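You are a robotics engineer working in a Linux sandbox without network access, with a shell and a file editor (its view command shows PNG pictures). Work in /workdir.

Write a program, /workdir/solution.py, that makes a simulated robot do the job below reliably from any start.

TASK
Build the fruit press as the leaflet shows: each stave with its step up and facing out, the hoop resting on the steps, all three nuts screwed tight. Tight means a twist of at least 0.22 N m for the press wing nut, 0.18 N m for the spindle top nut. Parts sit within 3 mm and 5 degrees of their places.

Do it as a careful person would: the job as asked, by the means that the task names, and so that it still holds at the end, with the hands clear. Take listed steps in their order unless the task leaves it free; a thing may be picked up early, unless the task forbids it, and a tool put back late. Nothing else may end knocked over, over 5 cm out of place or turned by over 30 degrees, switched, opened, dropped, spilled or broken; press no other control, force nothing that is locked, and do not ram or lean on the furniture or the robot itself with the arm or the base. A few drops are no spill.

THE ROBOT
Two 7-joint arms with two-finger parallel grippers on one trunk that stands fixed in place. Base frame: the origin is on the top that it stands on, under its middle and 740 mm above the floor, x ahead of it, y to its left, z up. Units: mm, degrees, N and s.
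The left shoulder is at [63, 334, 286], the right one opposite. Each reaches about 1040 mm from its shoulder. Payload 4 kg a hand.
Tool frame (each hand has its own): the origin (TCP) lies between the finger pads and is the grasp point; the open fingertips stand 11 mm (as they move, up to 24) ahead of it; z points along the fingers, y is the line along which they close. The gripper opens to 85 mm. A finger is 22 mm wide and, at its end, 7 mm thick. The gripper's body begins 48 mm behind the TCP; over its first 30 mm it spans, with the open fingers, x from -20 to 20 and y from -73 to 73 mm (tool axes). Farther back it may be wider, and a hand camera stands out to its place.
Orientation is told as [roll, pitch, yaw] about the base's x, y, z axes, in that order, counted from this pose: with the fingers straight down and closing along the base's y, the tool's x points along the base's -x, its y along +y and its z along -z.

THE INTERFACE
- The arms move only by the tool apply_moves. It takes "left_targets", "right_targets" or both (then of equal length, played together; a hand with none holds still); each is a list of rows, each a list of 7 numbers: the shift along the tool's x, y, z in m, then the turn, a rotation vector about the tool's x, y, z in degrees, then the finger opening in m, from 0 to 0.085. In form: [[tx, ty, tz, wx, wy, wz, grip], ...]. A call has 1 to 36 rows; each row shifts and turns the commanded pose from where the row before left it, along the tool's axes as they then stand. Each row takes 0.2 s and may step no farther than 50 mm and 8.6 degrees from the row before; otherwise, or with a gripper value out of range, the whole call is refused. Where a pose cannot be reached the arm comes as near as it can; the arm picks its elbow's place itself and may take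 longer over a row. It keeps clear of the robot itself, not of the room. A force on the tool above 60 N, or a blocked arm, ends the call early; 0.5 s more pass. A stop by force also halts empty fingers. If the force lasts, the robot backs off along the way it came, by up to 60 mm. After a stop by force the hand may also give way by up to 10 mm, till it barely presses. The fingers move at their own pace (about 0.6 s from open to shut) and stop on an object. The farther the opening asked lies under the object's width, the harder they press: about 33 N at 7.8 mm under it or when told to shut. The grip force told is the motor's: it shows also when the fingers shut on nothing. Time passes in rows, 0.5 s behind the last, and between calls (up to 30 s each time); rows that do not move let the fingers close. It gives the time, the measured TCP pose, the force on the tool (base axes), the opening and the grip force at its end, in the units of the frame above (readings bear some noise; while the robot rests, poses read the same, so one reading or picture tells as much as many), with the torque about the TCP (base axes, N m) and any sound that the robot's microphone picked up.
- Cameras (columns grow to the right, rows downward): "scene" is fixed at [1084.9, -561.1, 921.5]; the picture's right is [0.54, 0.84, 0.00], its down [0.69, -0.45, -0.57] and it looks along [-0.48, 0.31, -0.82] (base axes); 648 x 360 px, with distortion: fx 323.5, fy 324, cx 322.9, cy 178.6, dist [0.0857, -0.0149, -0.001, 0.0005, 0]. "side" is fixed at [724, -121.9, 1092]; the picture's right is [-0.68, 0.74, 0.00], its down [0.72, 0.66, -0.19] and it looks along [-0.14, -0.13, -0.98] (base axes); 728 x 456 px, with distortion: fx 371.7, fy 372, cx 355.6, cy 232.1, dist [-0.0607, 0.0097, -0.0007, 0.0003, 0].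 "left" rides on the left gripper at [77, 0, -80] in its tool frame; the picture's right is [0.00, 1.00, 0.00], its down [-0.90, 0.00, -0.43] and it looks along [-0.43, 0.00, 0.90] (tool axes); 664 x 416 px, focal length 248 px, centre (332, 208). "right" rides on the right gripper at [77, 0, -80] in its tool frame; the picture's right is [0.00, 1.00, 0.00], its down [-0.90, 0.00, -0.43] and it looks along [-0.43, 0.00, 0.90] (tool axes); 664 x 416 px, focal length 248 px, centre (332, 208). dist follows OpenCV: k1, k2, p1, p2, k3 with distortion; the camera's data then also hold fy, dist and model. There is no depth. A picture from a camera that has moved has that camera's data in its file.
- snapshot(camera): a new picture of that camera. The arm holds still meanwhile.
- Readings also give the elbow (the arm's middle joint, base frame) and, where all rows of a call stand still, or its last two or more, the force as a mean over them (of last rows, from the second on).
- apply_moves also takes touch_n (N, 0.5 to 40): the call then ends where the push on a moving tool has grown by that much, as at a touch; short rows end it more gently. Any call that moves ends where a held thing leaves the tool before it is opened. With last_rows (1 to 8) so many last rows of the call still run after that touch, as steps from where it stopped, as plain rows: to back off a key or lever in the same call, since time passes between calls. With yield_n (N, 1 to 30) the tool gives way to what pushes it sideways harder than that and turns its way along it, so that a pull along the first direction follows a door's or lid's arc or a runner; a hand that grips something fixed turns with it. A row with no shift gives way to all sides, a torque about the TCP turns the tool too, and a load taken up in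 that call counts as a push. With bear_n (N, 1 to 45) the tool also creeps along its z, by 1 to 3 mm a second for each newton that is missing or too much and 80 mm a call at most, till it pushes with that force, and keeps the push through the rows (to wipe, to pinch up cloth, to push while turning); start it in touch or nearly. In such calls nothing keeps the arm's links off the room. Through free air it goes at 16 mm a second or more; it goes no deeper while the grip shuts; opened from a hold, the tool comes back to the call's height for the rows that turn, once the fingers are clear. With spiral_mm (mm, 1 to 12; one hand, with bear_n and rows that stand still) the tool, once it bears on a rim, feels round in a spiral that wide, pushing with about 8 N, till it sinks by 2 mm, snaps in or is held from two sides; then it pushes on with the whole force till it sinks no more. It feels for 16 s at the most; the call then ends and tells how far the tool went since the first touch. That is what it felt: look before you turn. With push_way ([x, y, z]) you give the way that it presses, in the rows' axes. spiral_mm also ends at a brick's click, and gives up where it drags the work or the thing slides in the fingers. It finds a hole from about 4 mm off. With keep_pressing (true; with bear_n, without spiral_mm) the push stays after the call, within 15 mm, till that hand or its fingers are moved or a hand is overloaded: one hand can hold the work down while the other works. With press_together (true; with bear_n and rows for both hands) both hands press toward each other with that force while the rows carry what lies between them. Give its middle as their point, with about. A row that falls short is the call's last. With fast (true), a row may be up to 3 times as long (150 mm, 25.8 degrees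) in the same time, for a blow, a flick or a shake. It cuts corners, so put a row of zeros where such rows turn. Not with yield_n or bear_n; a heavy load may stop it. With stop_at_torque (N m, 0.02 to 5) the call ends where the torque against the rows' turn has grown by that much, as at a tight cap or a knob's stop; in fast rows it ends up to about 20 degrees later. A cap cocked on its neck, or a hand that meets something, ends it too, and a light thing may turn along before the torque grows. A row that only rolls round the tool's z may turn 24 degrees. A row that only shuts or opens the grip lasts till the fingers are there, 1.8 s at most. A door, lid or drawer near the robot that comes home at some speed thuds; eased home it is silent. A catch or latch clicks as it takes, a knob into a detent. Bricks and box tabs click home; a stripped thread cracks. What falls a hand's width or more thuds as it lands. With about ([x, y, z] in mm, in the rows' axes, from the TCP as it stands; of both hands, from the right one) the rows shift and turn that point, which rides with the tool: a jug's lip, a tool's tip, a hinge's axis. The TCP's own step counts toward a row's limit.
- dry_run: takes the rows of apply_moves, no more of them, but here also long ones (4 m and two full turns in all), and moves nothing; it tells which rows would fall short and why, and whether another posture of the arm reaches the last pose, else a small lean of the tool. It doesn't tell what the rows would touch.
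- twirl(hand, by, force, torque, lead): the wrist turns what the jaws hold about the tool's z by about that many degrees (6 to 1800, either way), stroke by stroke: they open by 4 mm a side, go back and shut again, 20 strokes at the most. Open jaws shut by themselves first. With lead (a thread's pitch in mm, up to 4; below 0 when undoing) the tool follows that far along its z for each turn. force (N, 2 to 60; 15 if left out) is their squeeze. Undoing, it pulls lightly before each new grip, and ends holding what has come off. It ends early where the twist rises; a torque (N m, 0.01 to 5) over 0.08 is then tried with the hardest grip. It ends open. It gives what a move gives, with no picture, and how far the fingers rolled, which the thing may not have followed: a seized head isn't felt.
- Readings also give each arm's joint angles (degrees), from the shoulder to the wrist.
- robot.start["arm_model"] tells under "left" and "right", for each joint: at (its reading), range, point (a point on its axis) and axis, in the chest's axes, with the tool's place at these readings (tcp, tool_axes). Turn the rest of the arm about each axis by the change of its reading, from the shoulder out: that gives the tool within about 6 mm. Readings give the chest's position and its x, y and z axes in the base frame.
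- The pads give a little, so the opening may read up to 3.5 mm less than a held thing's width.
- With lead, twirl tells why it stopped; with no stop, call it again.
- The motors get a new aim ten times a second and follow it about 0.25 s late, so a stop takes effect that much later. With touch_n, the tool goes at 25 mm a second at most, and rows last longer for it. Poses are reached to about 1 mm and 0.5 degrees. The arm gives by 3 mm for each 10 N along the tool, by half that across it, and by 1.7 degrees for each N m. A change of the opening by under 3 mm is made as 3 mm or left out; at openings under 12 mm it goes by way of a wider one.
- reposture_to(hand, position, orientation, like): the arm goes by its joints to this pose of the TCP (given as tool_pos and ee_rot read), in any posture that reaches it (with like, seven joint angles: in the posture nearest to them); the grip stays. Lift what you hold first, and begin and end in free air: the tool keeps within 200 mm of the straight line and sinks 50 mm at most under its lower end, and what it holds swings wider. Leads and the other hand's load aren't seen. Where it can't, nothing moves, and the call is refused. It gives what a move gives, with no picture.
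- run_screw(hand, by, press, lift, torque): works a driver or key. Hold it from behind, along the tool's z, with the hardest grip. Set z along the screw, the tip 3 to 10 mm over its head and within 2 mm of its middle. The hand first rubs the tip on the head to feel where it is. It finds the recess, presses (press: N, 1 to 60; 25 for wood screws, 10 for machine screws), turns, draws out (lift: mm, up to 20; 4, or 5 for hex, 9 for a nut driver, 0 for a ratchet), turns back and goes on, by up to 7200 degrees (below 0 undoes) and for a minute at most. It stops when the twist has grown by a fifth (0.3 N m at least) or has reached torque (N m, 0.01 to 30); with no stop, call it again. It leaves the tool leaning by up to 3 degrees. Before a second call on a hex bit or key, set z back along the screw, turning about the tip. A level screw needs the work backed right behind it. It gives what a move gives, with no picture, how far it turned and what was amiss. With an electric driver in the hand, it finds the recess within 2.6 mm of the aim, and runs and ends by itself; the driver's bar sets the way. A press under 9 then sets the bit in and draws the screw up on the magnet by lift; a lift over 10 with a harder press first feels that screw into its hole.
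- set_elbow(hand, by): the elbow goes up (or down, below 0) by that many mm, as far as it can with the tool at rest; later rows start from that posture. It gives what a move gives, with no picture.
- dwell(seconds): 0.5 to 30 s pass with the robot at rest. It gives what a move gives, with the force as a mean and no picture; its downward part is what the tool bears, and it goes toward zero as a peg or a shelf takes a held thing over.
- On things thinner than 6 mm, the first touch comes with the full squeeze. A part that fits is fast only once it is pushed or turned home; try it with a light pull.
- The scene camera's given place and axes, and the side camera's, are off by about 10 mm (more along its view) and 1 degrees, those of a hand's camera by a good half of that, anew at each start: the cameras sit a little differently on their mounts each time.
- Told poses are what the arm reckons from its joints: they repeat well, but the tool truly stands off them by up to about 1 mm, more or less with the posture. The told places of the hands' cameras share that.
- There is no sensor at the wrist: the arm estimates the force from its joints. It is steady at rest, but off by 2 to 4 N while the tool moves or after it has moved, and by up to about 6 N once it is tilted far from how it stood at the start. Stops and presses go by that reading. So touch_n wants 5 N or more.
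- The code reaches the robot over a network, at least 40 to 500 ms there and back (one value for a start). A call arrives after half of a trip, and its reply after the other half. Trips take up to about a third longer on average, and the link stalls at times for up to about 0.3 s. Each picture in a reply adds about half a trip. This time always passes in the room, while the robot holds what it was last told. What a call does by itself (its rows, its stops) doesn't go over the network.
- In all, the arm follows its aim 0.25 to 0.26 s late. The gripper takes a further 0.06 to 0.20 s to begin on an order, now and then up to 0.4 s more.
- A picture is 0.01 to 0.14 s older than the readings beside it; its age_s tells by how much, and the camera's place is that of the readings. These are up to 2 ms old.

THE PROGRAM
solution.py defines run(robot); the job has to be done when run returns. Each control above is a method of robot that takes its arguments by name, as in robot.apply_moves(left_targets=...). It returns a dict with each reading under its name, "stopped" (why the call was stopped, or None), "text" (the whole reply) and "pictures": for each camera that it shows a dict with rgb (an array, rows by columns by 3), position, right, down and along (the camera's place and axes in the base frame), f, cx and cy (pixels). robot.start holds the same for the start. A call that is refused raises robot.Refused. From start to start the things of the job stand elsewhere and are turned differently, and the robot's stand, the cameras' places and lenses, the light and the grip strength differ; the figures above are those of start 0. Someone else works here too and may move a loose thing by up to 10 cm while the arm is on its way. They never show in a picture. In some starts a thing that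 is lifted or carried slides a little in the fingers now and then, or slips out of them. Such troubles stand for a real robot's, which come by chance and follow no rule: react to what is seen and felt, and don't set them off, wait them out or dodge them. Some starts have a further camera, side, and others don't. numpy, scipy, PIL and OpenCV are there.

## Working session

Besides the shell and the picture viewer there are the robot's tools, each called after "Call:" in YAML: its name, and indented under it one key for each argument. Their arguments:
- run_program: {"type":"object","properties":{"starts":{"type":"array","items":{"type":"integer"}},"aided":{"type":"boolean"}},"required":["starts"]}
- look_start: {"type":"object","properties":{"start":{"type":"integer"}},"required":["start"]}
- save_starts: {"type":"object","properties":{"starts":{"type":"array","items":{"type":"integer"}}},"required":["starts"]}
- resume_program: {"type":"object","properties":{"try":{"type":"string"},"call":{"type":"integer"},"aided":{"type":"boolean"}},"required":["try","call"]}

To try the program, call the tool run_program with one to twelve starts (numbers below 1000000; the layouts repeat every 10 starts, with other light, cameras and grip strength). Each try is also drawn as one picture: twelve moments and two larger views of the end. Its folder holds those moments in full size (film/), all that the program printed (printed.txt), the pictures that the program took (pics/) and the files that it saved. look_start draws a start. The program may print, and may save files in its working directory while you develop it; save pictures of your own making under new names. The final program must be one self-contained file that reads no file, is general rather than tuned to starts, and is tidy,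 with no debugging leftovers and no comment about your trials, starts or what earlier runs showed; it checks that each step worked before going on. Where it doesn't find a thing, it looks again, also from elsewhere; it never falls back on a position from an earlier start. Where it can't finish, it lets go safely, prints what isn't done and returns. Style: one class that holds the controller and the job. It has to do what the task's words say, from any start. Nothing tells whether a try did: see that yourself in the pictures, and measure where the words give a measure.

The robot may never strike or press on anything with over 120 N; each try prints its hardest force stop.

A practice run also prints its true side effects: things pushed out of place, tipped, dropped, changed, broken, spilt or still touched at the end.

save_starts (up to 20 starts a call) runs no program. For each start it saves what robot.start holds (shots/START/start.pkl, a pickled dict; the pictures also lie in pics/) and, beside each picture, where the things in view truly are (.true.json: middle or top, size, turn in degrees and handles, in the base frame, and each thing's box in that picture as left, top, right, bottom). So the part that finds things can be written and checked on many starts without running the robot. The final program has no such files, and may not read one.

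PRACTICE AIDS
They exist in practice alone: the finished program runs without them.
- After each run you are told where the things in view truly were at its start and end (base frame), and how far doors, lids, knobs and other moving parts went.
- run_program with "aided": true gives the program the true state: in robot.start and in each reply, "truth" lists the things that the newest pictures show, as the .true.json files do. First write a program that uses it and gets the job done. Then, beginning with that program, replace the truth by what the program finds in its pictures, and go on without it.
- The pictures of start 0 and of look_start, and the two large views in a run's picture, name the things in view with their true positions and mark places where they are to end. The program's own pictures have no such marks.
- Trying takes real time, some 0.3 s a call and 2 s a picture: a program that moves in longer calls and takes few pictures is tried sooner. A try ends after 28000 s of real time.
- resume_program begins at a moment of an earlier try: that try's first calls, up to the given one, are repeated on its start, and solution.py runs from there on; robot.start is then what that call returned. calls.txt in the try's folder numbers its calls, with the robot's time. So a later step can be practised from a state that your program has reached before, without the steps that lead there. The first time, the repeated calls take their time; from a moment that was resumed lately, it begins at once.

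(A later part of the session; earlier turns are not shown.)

View /workdir/v/a.png

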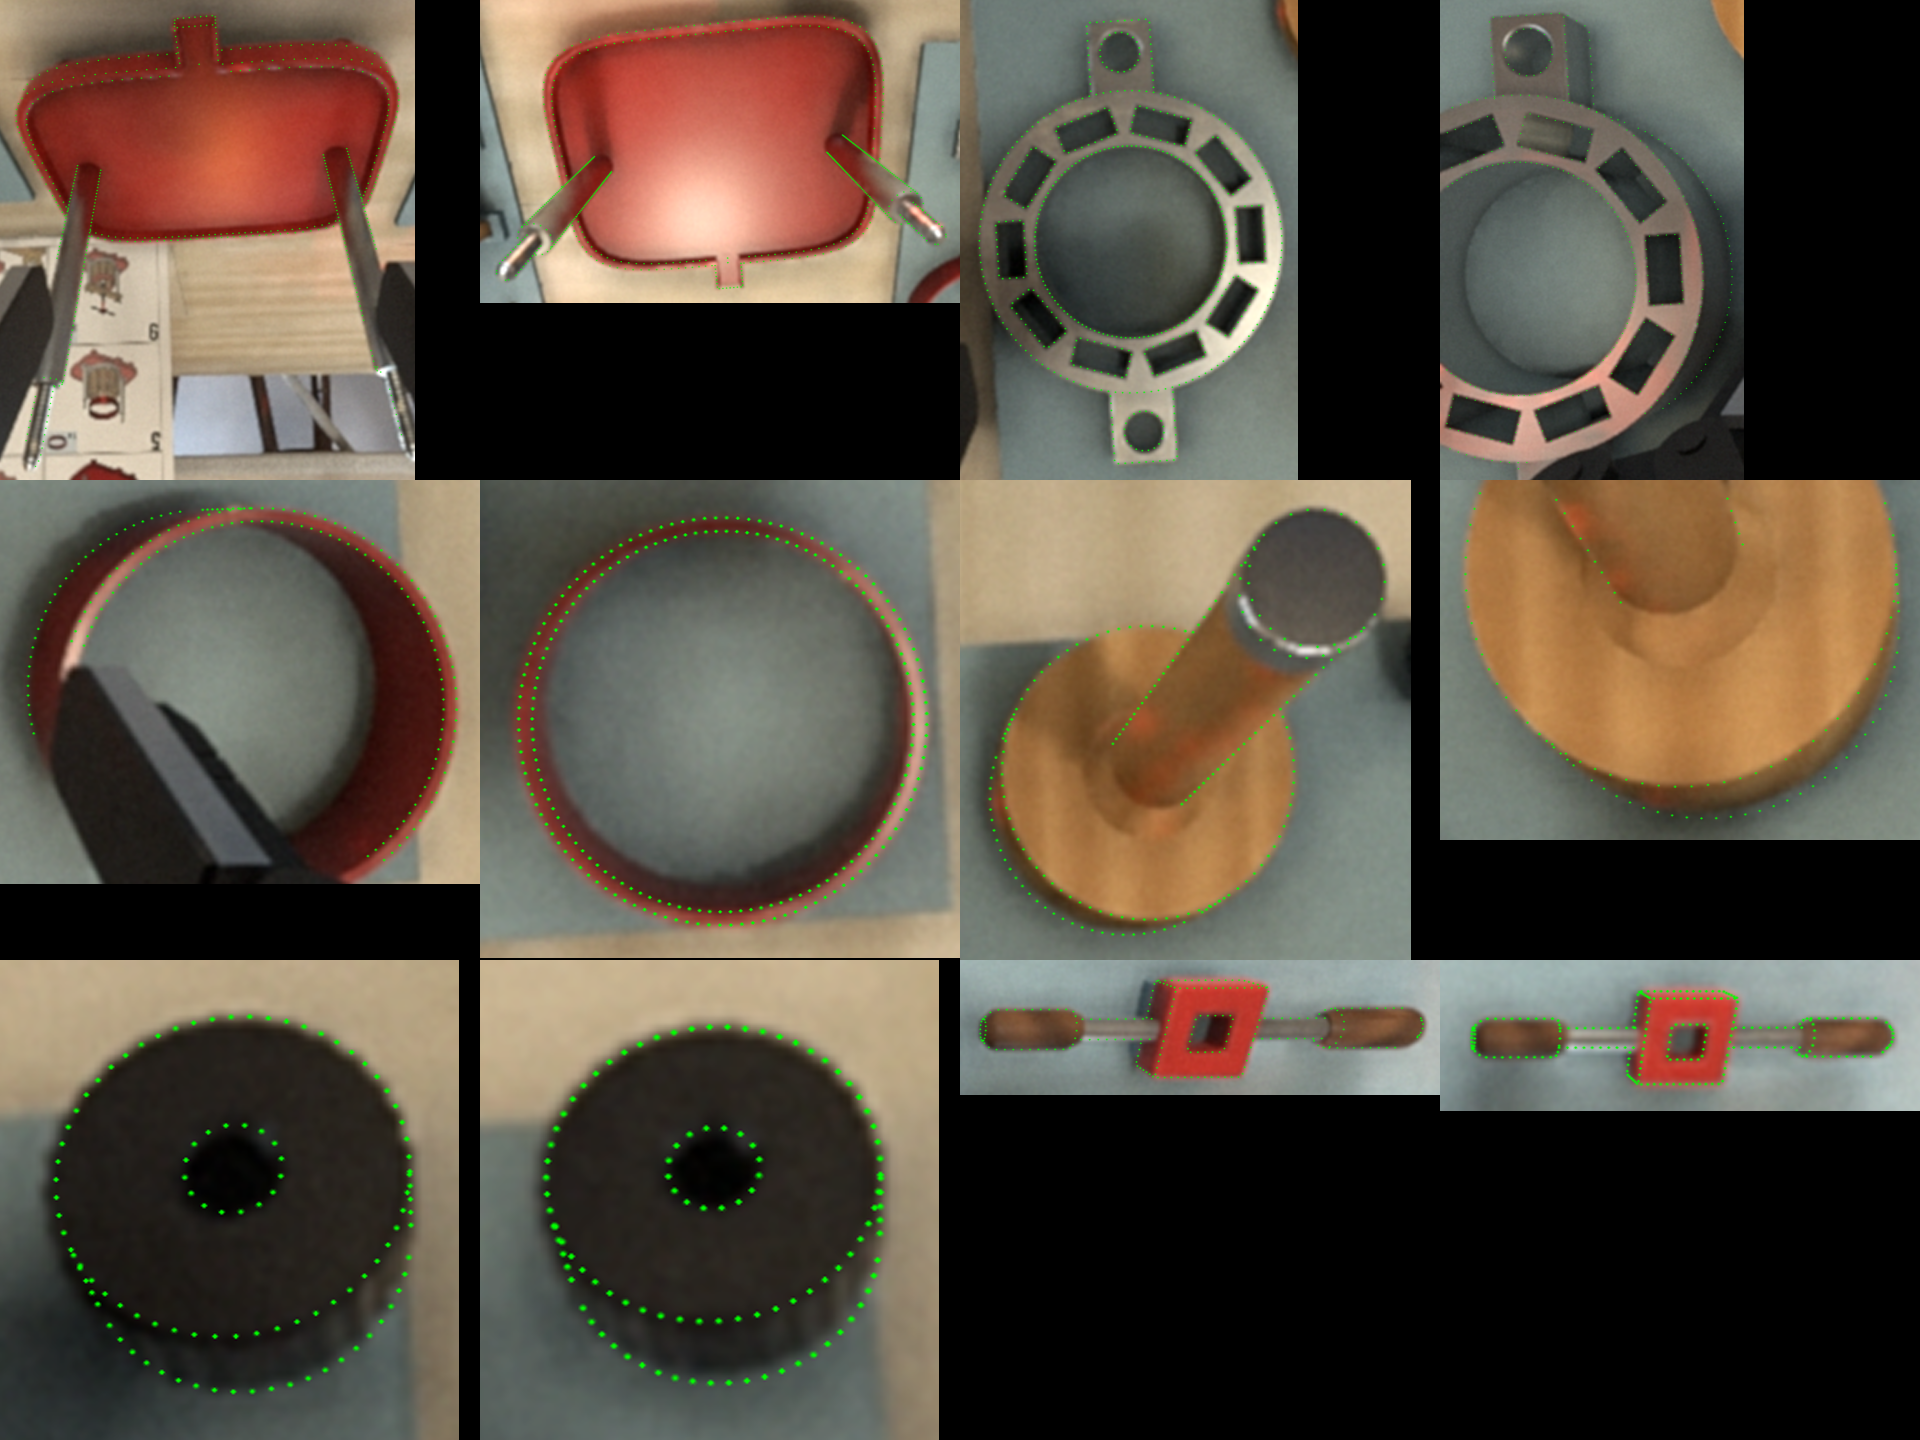

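```bash
cd /workdir && ls -la . src runs && cat src/a_geometry.py
```

```text
.:
total 76
drwxr-xr-x  9 agent agent 4096 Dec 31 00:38 .
drwxr-xr-x 22 root  root  4096 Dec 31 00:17 ..
drwxr-xr-x  2 agent agent 4096 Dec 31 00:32 __pycache__
-rw-r--r--  1 agent agent 2207 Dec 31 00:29 ba.py
-rw-r--r--  1 agent agent 3226 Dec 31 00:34 base.py
-rw-r--r--  1 agent agent 2999 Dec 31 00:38 dev.py
-rw-r--r--  1 agent agent 1278 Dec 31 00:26 kin.py
drwxr-xr-x  2 agent agent 4096 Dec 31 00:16 pics
drwxr-xr-x  5 agent agent 4096 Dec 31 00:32 runs
drwxr-xr-x 22 agent agent 4096 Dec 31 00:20 shots
-rw-r--r--  1 agent agent 1264 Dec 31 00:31 solution.py
drwxr-xr-x  2 agent agent 4096 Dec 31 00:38 src
drwxr-xr-x  3 agent agent 4096 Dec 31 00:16 start0
-rw-r--r--  1 agent agent  175 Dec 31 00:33 t1.py
-rw-r--r--  1 agent agent  915 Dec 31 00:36 t2.py
-rw-r--r--  1 agent agent 1123 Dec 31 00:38 t3.py
-rw-r--r--  1 agent agent 2912 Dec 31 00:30 util.py
drwxr-xr-x  2 agent agent 4096 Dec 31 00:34 v

runs:
total 20
drwxr-xr-x 5 agent agent 4096 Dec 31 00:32 .
drwxr-xr-x 9 agent agent 4096 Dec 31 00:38 ..
drwxr-xr-x 4 agent agent 4096 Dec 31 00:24 002_start0
drwxr-xr-x 4 agent agent 4096 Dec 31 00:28 003_start0
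drwxr-xr-x 4 agent agent 4096 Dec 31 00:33 004_start0

src:
total 36
drwxr-xr-x 2 agent agent 4096 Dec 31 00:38 .
drwxr-xr-x 9 agent agent 4096 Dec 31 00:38 ..
-rw-r--r-- 1 agent agent 9272 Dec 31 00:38 a_geometry.py
-rw-r--r-- 1 agent agent 5625 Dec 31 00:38 b_parts.py
-rw-r--r-- 1 agent agent 7157 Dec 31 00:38 c_vision.py
"""Builds the fruit press: ring, staves, hoop, plunger, beam, wing nuts, turning bar, top nut.

Units are mm, degrees and N. Poses are 4 x 4 matrices in the robot's base frame.
"""
from itertools import combinations, product
from types import SimpleNamespace as Record

import cv2
import numpy as np
from scipy import ndimage
from scipy.optimize import least_squares
from scipy.spatial import ConvexHull
from scipy.spatial.transform import Rotation

X, Y, Z = np.eye(3)


# ---------------------------------------------------------------- poses

def unit(v):
    v = np.asarray(v, float)
    return v / np.maximum(np.linalg.norm(v, axis=-1, keepdims=True), 1e-12)


def shift(x=0.0, y=0.0, z=0.0):
    T = np.eye(4)
    T[:3, 3] = x, y, z
    return T


def turn(axis, angle=1.0):
    """Turn by the rotation vector axis * angle."""
    T = np.eye(4)
    T[:3, :3] = cv2.Rodrigues(np.radians(np.asarray(axis, float) * angle))[0]
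    return T


def frame(origin, z, x):
    """Pose at origin with this z axis, and its x axis as near to x as can be."""
    T = shift(*origin)
    z = unit(z)
    y = unit(np.cross(z, x))
    T[:3, :3] = np.stack([np.cross(y, z), y, z], axis=1)
    return T


def inverse(T):
    return np.linalg.inv(T)


def place(T, points):
    return np.asarray(points, float) @ T[:3, :3].T + T[:3, 3]


def about(point, T):
    """The turn T, made about a point."""
    return shift(*point) @ T @ shift(*-np.asarray(point, float))


def rotation_vector(R):
    return Rotation.from_matrix(R[:3, :3]).as_rotvec(degrees=True)


def heading(angle):
    return np.array([np.cos(np.radians(angle)), np.sin(np.radians(angle)), 0.0])


def bearing(v):
    return float(np.degrees(np.arctan2(v[1], v[0])))


def angle_between(a, b):
    return float(np.degrees(np.arccos(np.clip(unit(a) @ unit(b), -1, 1))))


def wrap(angle, period=360.0):
    return (angle + period / 2) % period - period / 2


def distance(a, b):
    return float(np.linalg.norm(np.asarray(a, float) - b))


def level(T):
    """The upright pose with the same origin and heading."""
    return shift(*T[:3, 3]) @ turn(Z, bearing(T[:3, 0]))


# ---------------------------------------------------------------- shapes
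#
# A shape holds what a camera can see of a thing and what a hand can bump into:
#   edges   rows of point, direction and the normals of the two faces that meet there
#   cones   rows of two axis points and two radii, whose outlines depend on the view
#   solids  convex pieces, each an array of corner points

def shape(edges=(), cones=(), solids=()):
    return Record(edges=np.reshape(edges, (-1, 4, 3)), cones=np.reshape(cones, (-1, 8)),
                  solids=[np.asarray(s, float) for s in solids], hulls=None)


def join(*shapes):
    return shape(np.concatenate([s.edges for s in shapes]), np.concatenate([s.cones for s in shapes]),
                 [solid for s in shapes for solid in s.solids])


def moved(s, T):
    edges = s.edges @ T[:3, :3].T
    edges[:, 0] += T[:3, 3]
    cones = np.c_[place(T, s.cones[:, :3]), place(T, s.cones[:, 3:6]), s.cones[:, 6:]]
    return shape(edges, cones, [place(T, solid) for solid in s.solids])


def bulk(s):
    """The shape without anything to match in a picture."""
    return shape(solids=s.solids)


def line(a, b, n1, n2, step):
    a, b = np.asarray(a, float), np.asarray(b, float)
    count = max(1, round(distance(a, b) / step))
    return [(a + (b - a) * (i + 0.5) / count, unit(b - a), n1, n2) for i in range(count)]


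def rectangle(width, depth, x=0.0, y=0.0):
    return np.array([(-1, -1), (1, -1), (1, 1), (-1, 1)]) * (width / 2, depth / 2) + (x, y)


def circle(radius, count=24, x=0.0, y=0.0):
    angles = np.linspace(0, 2 * np.pi, count, endpoint=False)
    return np.c_[x + radius * np.cos(angles), y + radius * np.sin(angles)]


def rim(outline, z, face=1, hole=False, step=3.0):
    """Edges round an anticlockwise outline on a face that looks up (1) or down (-1)."""
    edges = []
    for a, b in zip(outline, np.roll(outline, -1, axis=0)):
        side = unit([b[1] - a[1], a[0] - b[0], 0])
        edges += line([*a, z], [*b, z], face * Z, face * Z if hole else side, step)
    return shape(edges)


def prism(outline, z0, z1, step=3.0, foot=True):
    """A convex anticlockwise outline drawn up from z0 to z1."""
    outline = np.asarray(outline, float)
    sides = np.roll(outline, -1, axis=0) - outline
    normals = unit(np.c_[sides[:, 1], -sides[:, 0], np.zeros(len(sides))])
    edges = []
    for corner, n1, n2 in zip(outline, normals, np.roll(normals, 1, axis=0)):
        if n1 @ n2 < 0.85:
            edges += line([*corner, z0], [*corner, z1], n1, n2, step)
    body = shape(edges, solids=[[(*corner, z) for corner in outline for z in (z0, z1)]])
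    ends = [(z1, 1), (z0, -1)] if foot else [(z1, 1)]
    return join(body, *[rim(outline, z, face, step=step) for z, face in ends])


def box(width, depth, z0, z1, x=0.0, y=0.0, **options):
    return prism(rectangle(width, depth, x, y), z0, z1, **options)


def rod(r0, r1, z0, z1, ends=(1, -1), step=3.0):
    """A cylinder or cone on the z axis, with rims at the named ends (1 top, -1 foot)."""
    corners = [(*p, z) for r, z in ((r0, z0), (r1, z1)) for p in circle(r, 12 if r0 < 20 else 24)]
    body = shape(cones=[0, 0, z0, 0, 0, z1, r0, r1], solids=[corners])
    rims = [rim(circle(r, max(16, int(6.3 * r / step))), z, face, step=99)
            for r, z, face in ((r1, z1, 1), (r0, z0, -1)) if face in ends]
    return join(body, *rims)


def tube(inner, outer, z0, z1, step=3.0):
    count = int(6.3 * outer / step)
    sector = [(*(r * heading(a)[:2]), z) for r in (inner + 0.4, outer) for a in (-7.5, 7.5) for z in (z0, z1)]
    body = shape(cones=[0, 0, z0, 0, 0, z1, outer, outer],
                 solids=[place(turn(Z, a), sector) for a in range(0, 360, 15)])
    return join(body, *[rim(circle(r, count), z, face, hole=r == inner, step=99)
                        for r in (inner, outer) for z, face in ((z1, 1), (z0, -1))])


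def hulls(s):
    """Face planes and bounding spheres of a shape's solids."""
    if s.hulls is None:
        faces = [np.unique(ConvexHull(solid).equations.round(4), axis=0) for solid in s.solids]
        most = max(len(f) for f in faces)
        centres = np.array([solid.mean(axis=0) for solid in s.solids])
        s.hulls = Record(
            planes=np.array([np.vstack([f] + [f[:1]] * (most - len(f))) for f in faces]), centres=centres,
            radii=np.array([np.linalg.norm(solid - c, axis=1).max() for solid, c in zip(s.solids, centres)]))
    return s.hulls


def hidden(s, T, eye, points):
    """Which points the shape at pose T hides from the eye."""
    h, back = hulls(s), inverse(T)
    eye, points = place(back, eye), place(back, points)
    rays = points - eye
    along = np.clip((h.centres - eye) @ rays.T / (rays ** 2).sum(axis=1), 0, 1)
    gaps = np.linalg.norm(eye + along[..., None] * rays - h.centres[:, None], axis=2)
    solid, ray = np.nonzero(gaps < h.radii[:, None])
    planes = h.planes[solid]
    start = planes[..., :3] @ eye + planes[..., 3] + 0.3
    slope = np.einsum("nfk,nk->nf", planes[..., :3], rays[ray])
    slope[slope == 0] = 1e-9
    cut = -start / slope
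    enter = np.where(slope < 0, cut, 0).max(axis=1, initial=0)
    leave = np.where(slope > 0, cut, 1).min(axis=1, initial=1)
    result = np.zeros(len(points), bool)
    result[ray[enter < leave]] = True
    return result


def gap_to(s, T, balls, enough=40.0):
    """Least distance from balls (rows of centre and radius) to the shape at pose T."""
    h = hulls(s)
    centres = place(inverse(T), balls[:, :3])
    rough = np.linalg.norm(centres - h.centres[:, None], axis=2) - h.radii[:, None] - balls[:, 3]
    solid, ball = np.nonzero(rough < enough)
    planes = h.planes[solid]
    depth = (np.einsum("nfk,nk->nf", planes[..., :3], centres[ball]) + planes[..., 3]).max(axis=1, initial=-1e9)
    return float(np.maximum(depth - balls[ball, 3], rough[solid, ball]).min(initial=enough))


def visible_edges(s, T, eye, others=()):
    """Points and directions, in the shape's frame, of the edges and outlines that the eye sees."""
    local = place(inverse(T), eye)
    facing = (np.einsum("nfk,nk->nf", s.edges[:, 2:], unit(local - s.edges[:, 0])) > 0.03).any(axis=1)
    points, ways = [s.edges[facing, 0]], [s.edges[facing, 1]]
    for cone in s.cones:
        a, b, ra, rb = cone[:3], cone[3:6], cone[6], cone[7]
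        axis, length = unit(b - a), distance(a, b)
        height = (local - a) @ axis
        out = local - a - height * axis
        cos = (ra + (rb - ra) * height / length) / max(np.linalg.norm(out), 1e-6)
        if abs(cos) < 0.97:
            count = max(2, int(length / 2.5))
            for side in (1, -1):
                radial = cos * unit(out) + side * np.sqrt(1 - cos ** 2) * np.cross(axis, unit(out))
                way = b - a + (rb - ra) * radial
                points.append(a + ra * radial + np.outer((np.arange(count) + 0.5) / count, way))
                ways.append(np.tile(unit(way), (count, 1)))
    points, ways = np.concatenate(points), np.concatenate(ways)
    for other, pose in [(s, T), *others]:
        keep = ~hidden(other, pose, eye, place(T, points))
        points, ways = points[keep], ways[keep]
    return points, ways
```

```bash
cd /workdir && cat src/b_parts.py src/c_vision.py
```

```text
# ---------------------------------------------------------------- the parts
#
# Each part's frame has z up as it stands in the finished press, with the origin in its foot.
# The base's x runs from post to post and its spout points along -y.

MAT_TOP = 8.0
PAN_FLOOR = 28.0
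POST_X, POST_SHOULDER, POST_TOP = 82.0, 167.0, 203.0
RING_HEIGHT, SLOT_RADIUS = 17.0, 50.0
SLOT_ANGLES = tuple(range(18, 360, 36))
STAVE_HEIGHT, STAVE_STEP = 102.0, 88.0
HOOP_RADIUS, HOOP_HEIGHT = 54.5, 26.0
PLUNGER_HEIGHT = 92.0
BEAM_HEIGHT, SQUARE_FOOT, SQUARE_TOP, SPINDLE_TOP = 20.0, 62.0, 73.0, 92.0
BAR_HEIGHT = 12.0
TOP_NUT_RADIUS, TOP_NUT_HEIGHT = 13.5, 12.0


def slot_pose(angle):
    """A stave's pose in the ring's slot at this angle: its step looks along its own -y."""
    return turn(Z, angle + 90) @ shift(0, -SLOT_RADIUS)


def make_base(a=111.5, b=82.0, power=4.5, wall=4.0, top=37.0, low=22.0, post_x=POST_X, r=8.0, shoulder=POST_SHOULDER,
              stud=4.0, cone=197.0):
    def oval(a, b):
        c = circle(1, 720)
        points = c * (a, b) / (np.abs(c) ** power).sum(axis=1, keepdims=True) ** (1 / power)
        return points[::10]

    pan = join(prism(oval(a, b), low, top, step=5), rim(oval(a - wall, b - wall), top, hole=True, step=5))
    at_spout = (np.abs(pan.edges[:, 0, 0]) < 12) & (pan.edges[:, 0, 1] < 0)
    walls = [[(*p, z) for p in (*oval(a, b)[[i, (i + 3) % 72]], *oval(a - wall, b - wall)[[i, (i + 3) % 72]])
              for z in (0, top)] for i in range(0, 72, 3)]
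    floor = [(*p, z) for p in oval(a - wall, b - wall)[::3] for z in (0, PAN_FLOOR)]
    post = join(rod(r, r, PAN_FLOOR, shoulder, ends=(1,)), rod(stud, stud, shoulder, cone, ends=()),
                rod(stud, 2.0, cone, POST_TOP, ends=()))
    return join(shape(pan.edges[~at_spout], solids=walls + [floor]), box(20, 22, low + 2, top - 2, y=-b - 10.5),
                moved(post, shift(post_x)), moved(post, shift(-post_x)))


def make_ring(inner=40.0, outer=61.2, top=RING_HEIGHT, slot_w=24.0, slot_d=12.0, slot_r=SLOT_RADIUS, ear_w=27.0,
              ear_end=95.5, ear_top=8.0, hole=8.8, hole_x=POST_X):
    slots = [moved(rim(rectangle(slot_w, slot_d, y=-slot_r), top, hole=True), turn(Z, a + 90)) for a in SLOT_ANGLES]
    ear = join(box(ear_end - 58, ear_w, 0, ear_top, x=(ear_end + 58) / 2),
               rim(circle(hole, 20, hole_x), ear_top, hole=True))
    return join(tube(inner, outer, 0, top), ear, moved(ear, turn(Z, 180)), *slots)


def make_stave(w=24.0, d=12.0, step=STAVE_STEP, top=STAVE_HEIGHT, tongue=6.0):
    return join(box(w, d, 0, step), box(w, tongue, step, top, y=(d - tongue) / 2))


def make_hoop(inner=53.0, outer=56.0, top=HOOP_HEIGHT):
    return tube(inner, outer, 0, top)


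def make_plunger(r=39.5, disc=14.0, stem=13.0, neck=84.0, cap=14.0, top=PLUNGER_HEIGHT):
    return join(rod(r, r, 0, disc), rod(stem, stem, disc, neck, ends=()), rod(cap, cap, neck, top))


def make_beam(length=196.0, width=28.0, top=BEAM_HEIGHT, hole=4.7, collar=14.0, collar_top=25.0, r=9.0, foot=-37.0,
              square_foot=SQUARE_FOOT, square=11.0, square_top=SQUARE_TOP, stud=3.8, tip=SPINDLE_TOP):
    holes = [rim(circle(hole, 16, x), top, hole=True) for x in (POST_X, -POST_X)]
    return join(box(length, width, 0, top), *holes, rod(collar, collar, top, collar_top, ends=(1,)),
                rod(r, r, collar_top, square_foot, ends=(1,)), rod(r, r, foot, 0, ends=(-1,)),
                box(square, square, square_foot, square_top), rod(stud, stud, square_top, tip - 4, ends=()),
                rod(stud, 1.8, tip - 4, tip, ends=()))


def make_bar(hub=28.0, top=BAR_HEIGHT, hole=11.6, r=3.0, grip=6.0, neck=36.0, end=65.0):
    arm = join(rod(r, r, hub / 2, neck, ends=()), rod(grip, grip, neck, end - 3, ends=(-1,)),
               rod(grip, grip - 2.5, end - 3, end, ends=(1,)))
    holes = [rim(rectangle(hole, hole), z, face, hole=True, step=2) for z, face in ((top, 1), (0, -1))]
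    return join(box(hub, hub, 0, top, step=2), *holes,
                *[moved(arm, shift(z=top / 2) @ turn(Y, a)) for a in (90, -90)])


def make_wing_nut(r=9.0, top=11.0, hole=3.8, thick=4.0, r1=12.5, z1=3.7, r2=21.0, z2=14.0, r3=19.5, z3=20.5, r4=13.0,
                  z4=21.0, z0=2.0, r5=8.0):
    outline = [(r5, z0), (r1, z1), (r2, z2), (r3, z3), (r4, z4), (r5, top)]
    wing = moved(prism(outline, -thick / 2, thick / 2, step=1.5), turn(X, 90))
    holes = [rim(circle(hole, 16), z, face, hole=True) for z, face in ((top, 1), (0, -1))]
    return join(rod(r, r, 0, top, step=1.5), *holes, wing, moved(wing, turn(Z, 180)))


def make_top_nut(r=TOP_NUT_RADIUS, top=TOP_NUT_HEIGHT, hole=3.5):
    holes = [rim(circle(hole, 16), z, face, hole=True) for z, face in ((top, 1), (0, -1))]
    return join(rod(r, r, 0, top, step=1.5), *holes)


def make_rack(w=272.0, y0=-142.0, y1=138.0, rail_w=250.0, rail_d=22.0, rail_top=24.0, peg_x=110.0, peg_y=-110.0,
              peg_top=18.0, peg=3.2, block=24.0, rest_x=58.0, rest_w=12.0, rest_d=44.0, rest_top=54.0):
    """The rack's frame lies on the table amid its ten slots; the stave steps look along -y."""
    rails = [box(rail_w, rail_d, MAT_TOP, rail_top, y=y, step=6) for y in (35, -35)]
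    pegs = [moved(rod(peg, peg, MAT_TOP, peg_top, ends=(1,)), shift(x, peg_y)) for x in (peg_x, -peg_x)]
    rests = [box(rest_w, rest_d, MAT_TOP, rest_top, x=x, y=107, step=6) for x in (rest_x, -rest_x)]
    return join(box(w, y1 - y0, 0, MAT_TOP, y=(y0 + y1) / 2, step=6), *rails, *pegs, *rests,
                box(block, block, MAT_TOP, 18, y=-110))


RACK_SLOTS = [shift(x, y, MAT_TOP) for x in range(-104, 105, 52) for y in (-35, 35)]
RACK_BEAM = shift(0, 107, 48)

# ---------------------------------------------------------------- pictures
#
# A view holds a picture, its camera's pose (x right, y down, z along the view),
# its lens, and a mask of the pixels that the robot's own fingers leave free.

def make_view(picture, mount=np.eye(4)):
    rgb = picture["rgb"]
    told = frame(picture["position"], picture["along"], picture["right"])
    lab = cv2.cvtColor(rgb.astype(np.float32) / 255, cv2.COLOR_RGB2Lab)
    return Record(rgb=rgb, lab=cv2.GaussianBlur(lab, (0, 0), 0.6), told=told, pose=told @ mount,
                  focal=np.array([picture["f"], picture.get("fy", picture["f"])]),
                  centre=np.array([picture["cx"], picture["cy"]]) - 0.5,
                  dist=np.asarray(picture.get("dist", np.zeros(5)), float),
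                  free=np.ones(rgb.shape[:2], np.uint8), slopes={}, maps=None)


def project(view, points):
    local = place(inverse(view.pose), points)
    flat = local[..., :2] / np.maximum(local[..., 2:], 1.0)
    if view.dist.any():
        r2 = np.minimum((flat ** 2).sum(axis=-1, keepdims=True), 2.0)
        flat = flat * (1 + view.dist[0] * r2 + view.dist[1] * r2 ** 2)
    return np.where(local[..., 2:] > 1, flat * view.focal + view.centre, -1e4)


def sample(image, pixels, smooth=cv2.INTER_LINEAR):
    """The image at these pixels, zero outside."""
    flat = pixels.reshape(-1, 2).astype(np.float32)
    padded = np.zeros((len(flat) // 1024 + 1, 1024, 2), np.float32)
    padded.reshape(-1, 2)[:len(flat)] = np.clip(flat, -100, 5000)
    values = cv2.remap(image, padded, None, smooth)
    return values.reshape(-1, *image.shape[2:])[:len(flat)].reshape(pixels.shape[:-1] + image.shape[2:])


def in_sight(view, pixels, border=3):
    size = np.array(view.free.shape[::-1])
    inside = ((pixels > border) & (pixels < size - 1 - border)).all(axis=-1)
    return inside & (sample(view.free, pixels, cv2.INTER_NEAREST) > 0)


def edge_pixels(view, points, ways):
    """Pixels of edge points, and the normals of the edges there."""
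    pixels = project(view, points)
    along = unit(project(view, points + 0.2 * ways) - pixels)
    return pixels, np.stack([-along[..., 1], along[..., 0]], axis=-1)


def find_edges(view, pixels, normals, reach):
    """Offset along each normal to the likeliest edge within reach pixels, and its contrast."""
    steps = np.arange(-2 * np.ceil(reach) - 3, 2 * np.ceil(reach) + 4) / 2
    along = np.stack([normals[:, 1], -normals[:, 0]], axis=1)
    scan = pixels[:, None] + steps[:, None] * normals[:, None]
    profile = sum(sample(view.lab, scan + k * along[:, None], cv2.INTER_CUBIC) for k in (-1, 0, 1)) / 3
    slope = np.linalg.norm(profile[:, 2:] - profile[:, :-2], axis=2)
    before, middle, after = slope[:, :-2], slope[:, 1:-1], slope[:, 2:]
    steps = steps[2:-2]
    peak = (middle >= before) & (middle > after) & in_sight(view, scan[:, 2:-2])
    merit = np.where(peak, np.sqrt(middle) * np.exp(-(steps / reach) ** 2), 0)
    best = np.arange(len(pixels)), merit.argmax(axis=1)
    a, b, c = before[best], middle[best], after[best]
    offset = steps[best[1]] + 0.25 * np.clip((c - a) / np.maximum(2 * b - a - c, 1e-6), -1, 1)
    return offset, np.where(merit[best] > 0, b, 0)


def fit(s, T, views, spread, reaches=(8, 5, 3, 2, 1.5, 1.5), others=(), axes=None):
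    """Move the shape from pose T till its edges lie on those in the views.

    spread is how far the pose may be off, along and about the axes of the pose `axes`
    (by default the shape's own); 0 holds that freedom fixed. The result has the pose, the
    share of its edge points that found an edge, and their number.
    """
    spread = np.asarray(spread, float)
    axes = T if axes is None else axes
    grip = inverse(axes) @ T
    x = np.zeros(6)

    def pose(x):
        return axes @ shift(*x[:3] * spread[:3]) @ turn(x[3:] * spread[3:]) @ grip

    share, count = 0.0, 0
    for reach in reaches:
        now, slopes, offsets, contrasts = pose(x), [], [], []
        nudged = [pose(x + 1e-3 * e) for e in np.eye(6)]
        for view in views:
            points, ways = visible_edges(s, now, view.pose[:3, 3], others)
            pixels, normals = edge_pixels(view, place(now, points), ways @ now[:3, :3].T)
            seen = in_sight(view, pixels)
            points, pixels, normals = points[seen], pixels[seen], normals[seen]
            offset, contrast = find_edges(view, pixels, normals, reach)
            slopes.append(np.stack([((project(view, place(n, points)) - pixels) * normals).sum(axis=1) / 1e-3
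                                    for n in nudged], axis=1))
            offsets.append(offset)
            contrasts.append(contrast)
        slope, offset, contrast = map(np.concatenate, (slopes, offsets, contrasts))
        count = len(offset)
        if count < 8:
            return Record(pose=T, share=0.0, count=count)
        trust = contrast ** 2 / (contrast ** 2 + 3.0 ** 2)
        step = np.zeros(6)
        for scale in (0.6, 0.4, 0.3, 0.3):
            weight = trust / (1 + ((offset - slope @ step) / (scale * reach)) ** 2) ** 2
            normal = slope.T * weight @ slope + np.eye(6)
            step = np.linalg.solve(normal, slope.T @ (weight * offset) - x)
        x = x + step
        share = float(np.mean(trust * np.exp(-((offset - slope @ step) / 0.8) ** 2)))
    return Record(pose=pose(x), share=share, count=count)


def slope_map(view, blur):
    """Per pixel, the products of the colour slopes, scaled so that a clear edge counts 1."""
    if blur not in view.slopes:
        gx, gy = (cv2.Sobel(view.lab, cv2.CV_32F, *d, scale=0.125) for d in ((1, 0), (0, 1)))
        xx, xy, yy = ((a * b).sum(axis=2) for a, b in ((gx, gx), (gx, gy), (gy, gy)))
        products = np.dstack([xx - yy, 2 * xy]) * (view.free / (xx + yy + 3.0 ** 2))[..., None]
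        view.slopes[blur] = cv2.GaussianBlur(products.astype(np.float32), (0, 0), blur) * np.float32(1 + 0.6 * blur)
    return view.slopes[blur]


def sweep(s, poses, shifts, views, blur, others=(), most=200):
    """Score each pose at each shift by how well the shape's edges run along those in the views."""
    scores = np.zeros((len(poses), len(shifts)))
    for i, T in enumerate(poses):
        total = 1e-6
        for view in views:
            points, ways = visible_edges(s, T, view.pose[:3, 3], others)
            if not len(points):
                continue
            pick = np.linspace(0, len(points) - 1, min(most, len(points))).astype(int)
            points = place(T, points[pick])
            _, n = edge_pixels(view, points, ways[pick] @ T[:3, :3].T)
            pixels = project(view, points + shifts[:, None])
            doubled = np.c_[n[:, 0] ** 2 - n[:, 1] ** 2, 2 * n[:, 0] * n[:, 1]]
            scores[i] += (sample(slope_map(view, blur), pixels) * doubled).sum(axis=(1, 2))
            total = total + in_sight(view, pixels).sum(axis=1) + 0.15 * len(points)
        scores[i] /= total
    return scores


def grid(radius, step, heights=(0,)):
    ticks = np.arange(-(radius // step), radius // step + 1) * step
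    return np.array([p for p in product(ticks, ticks, heights) if np.hypot(*p[:2]) <= radius], float)
```

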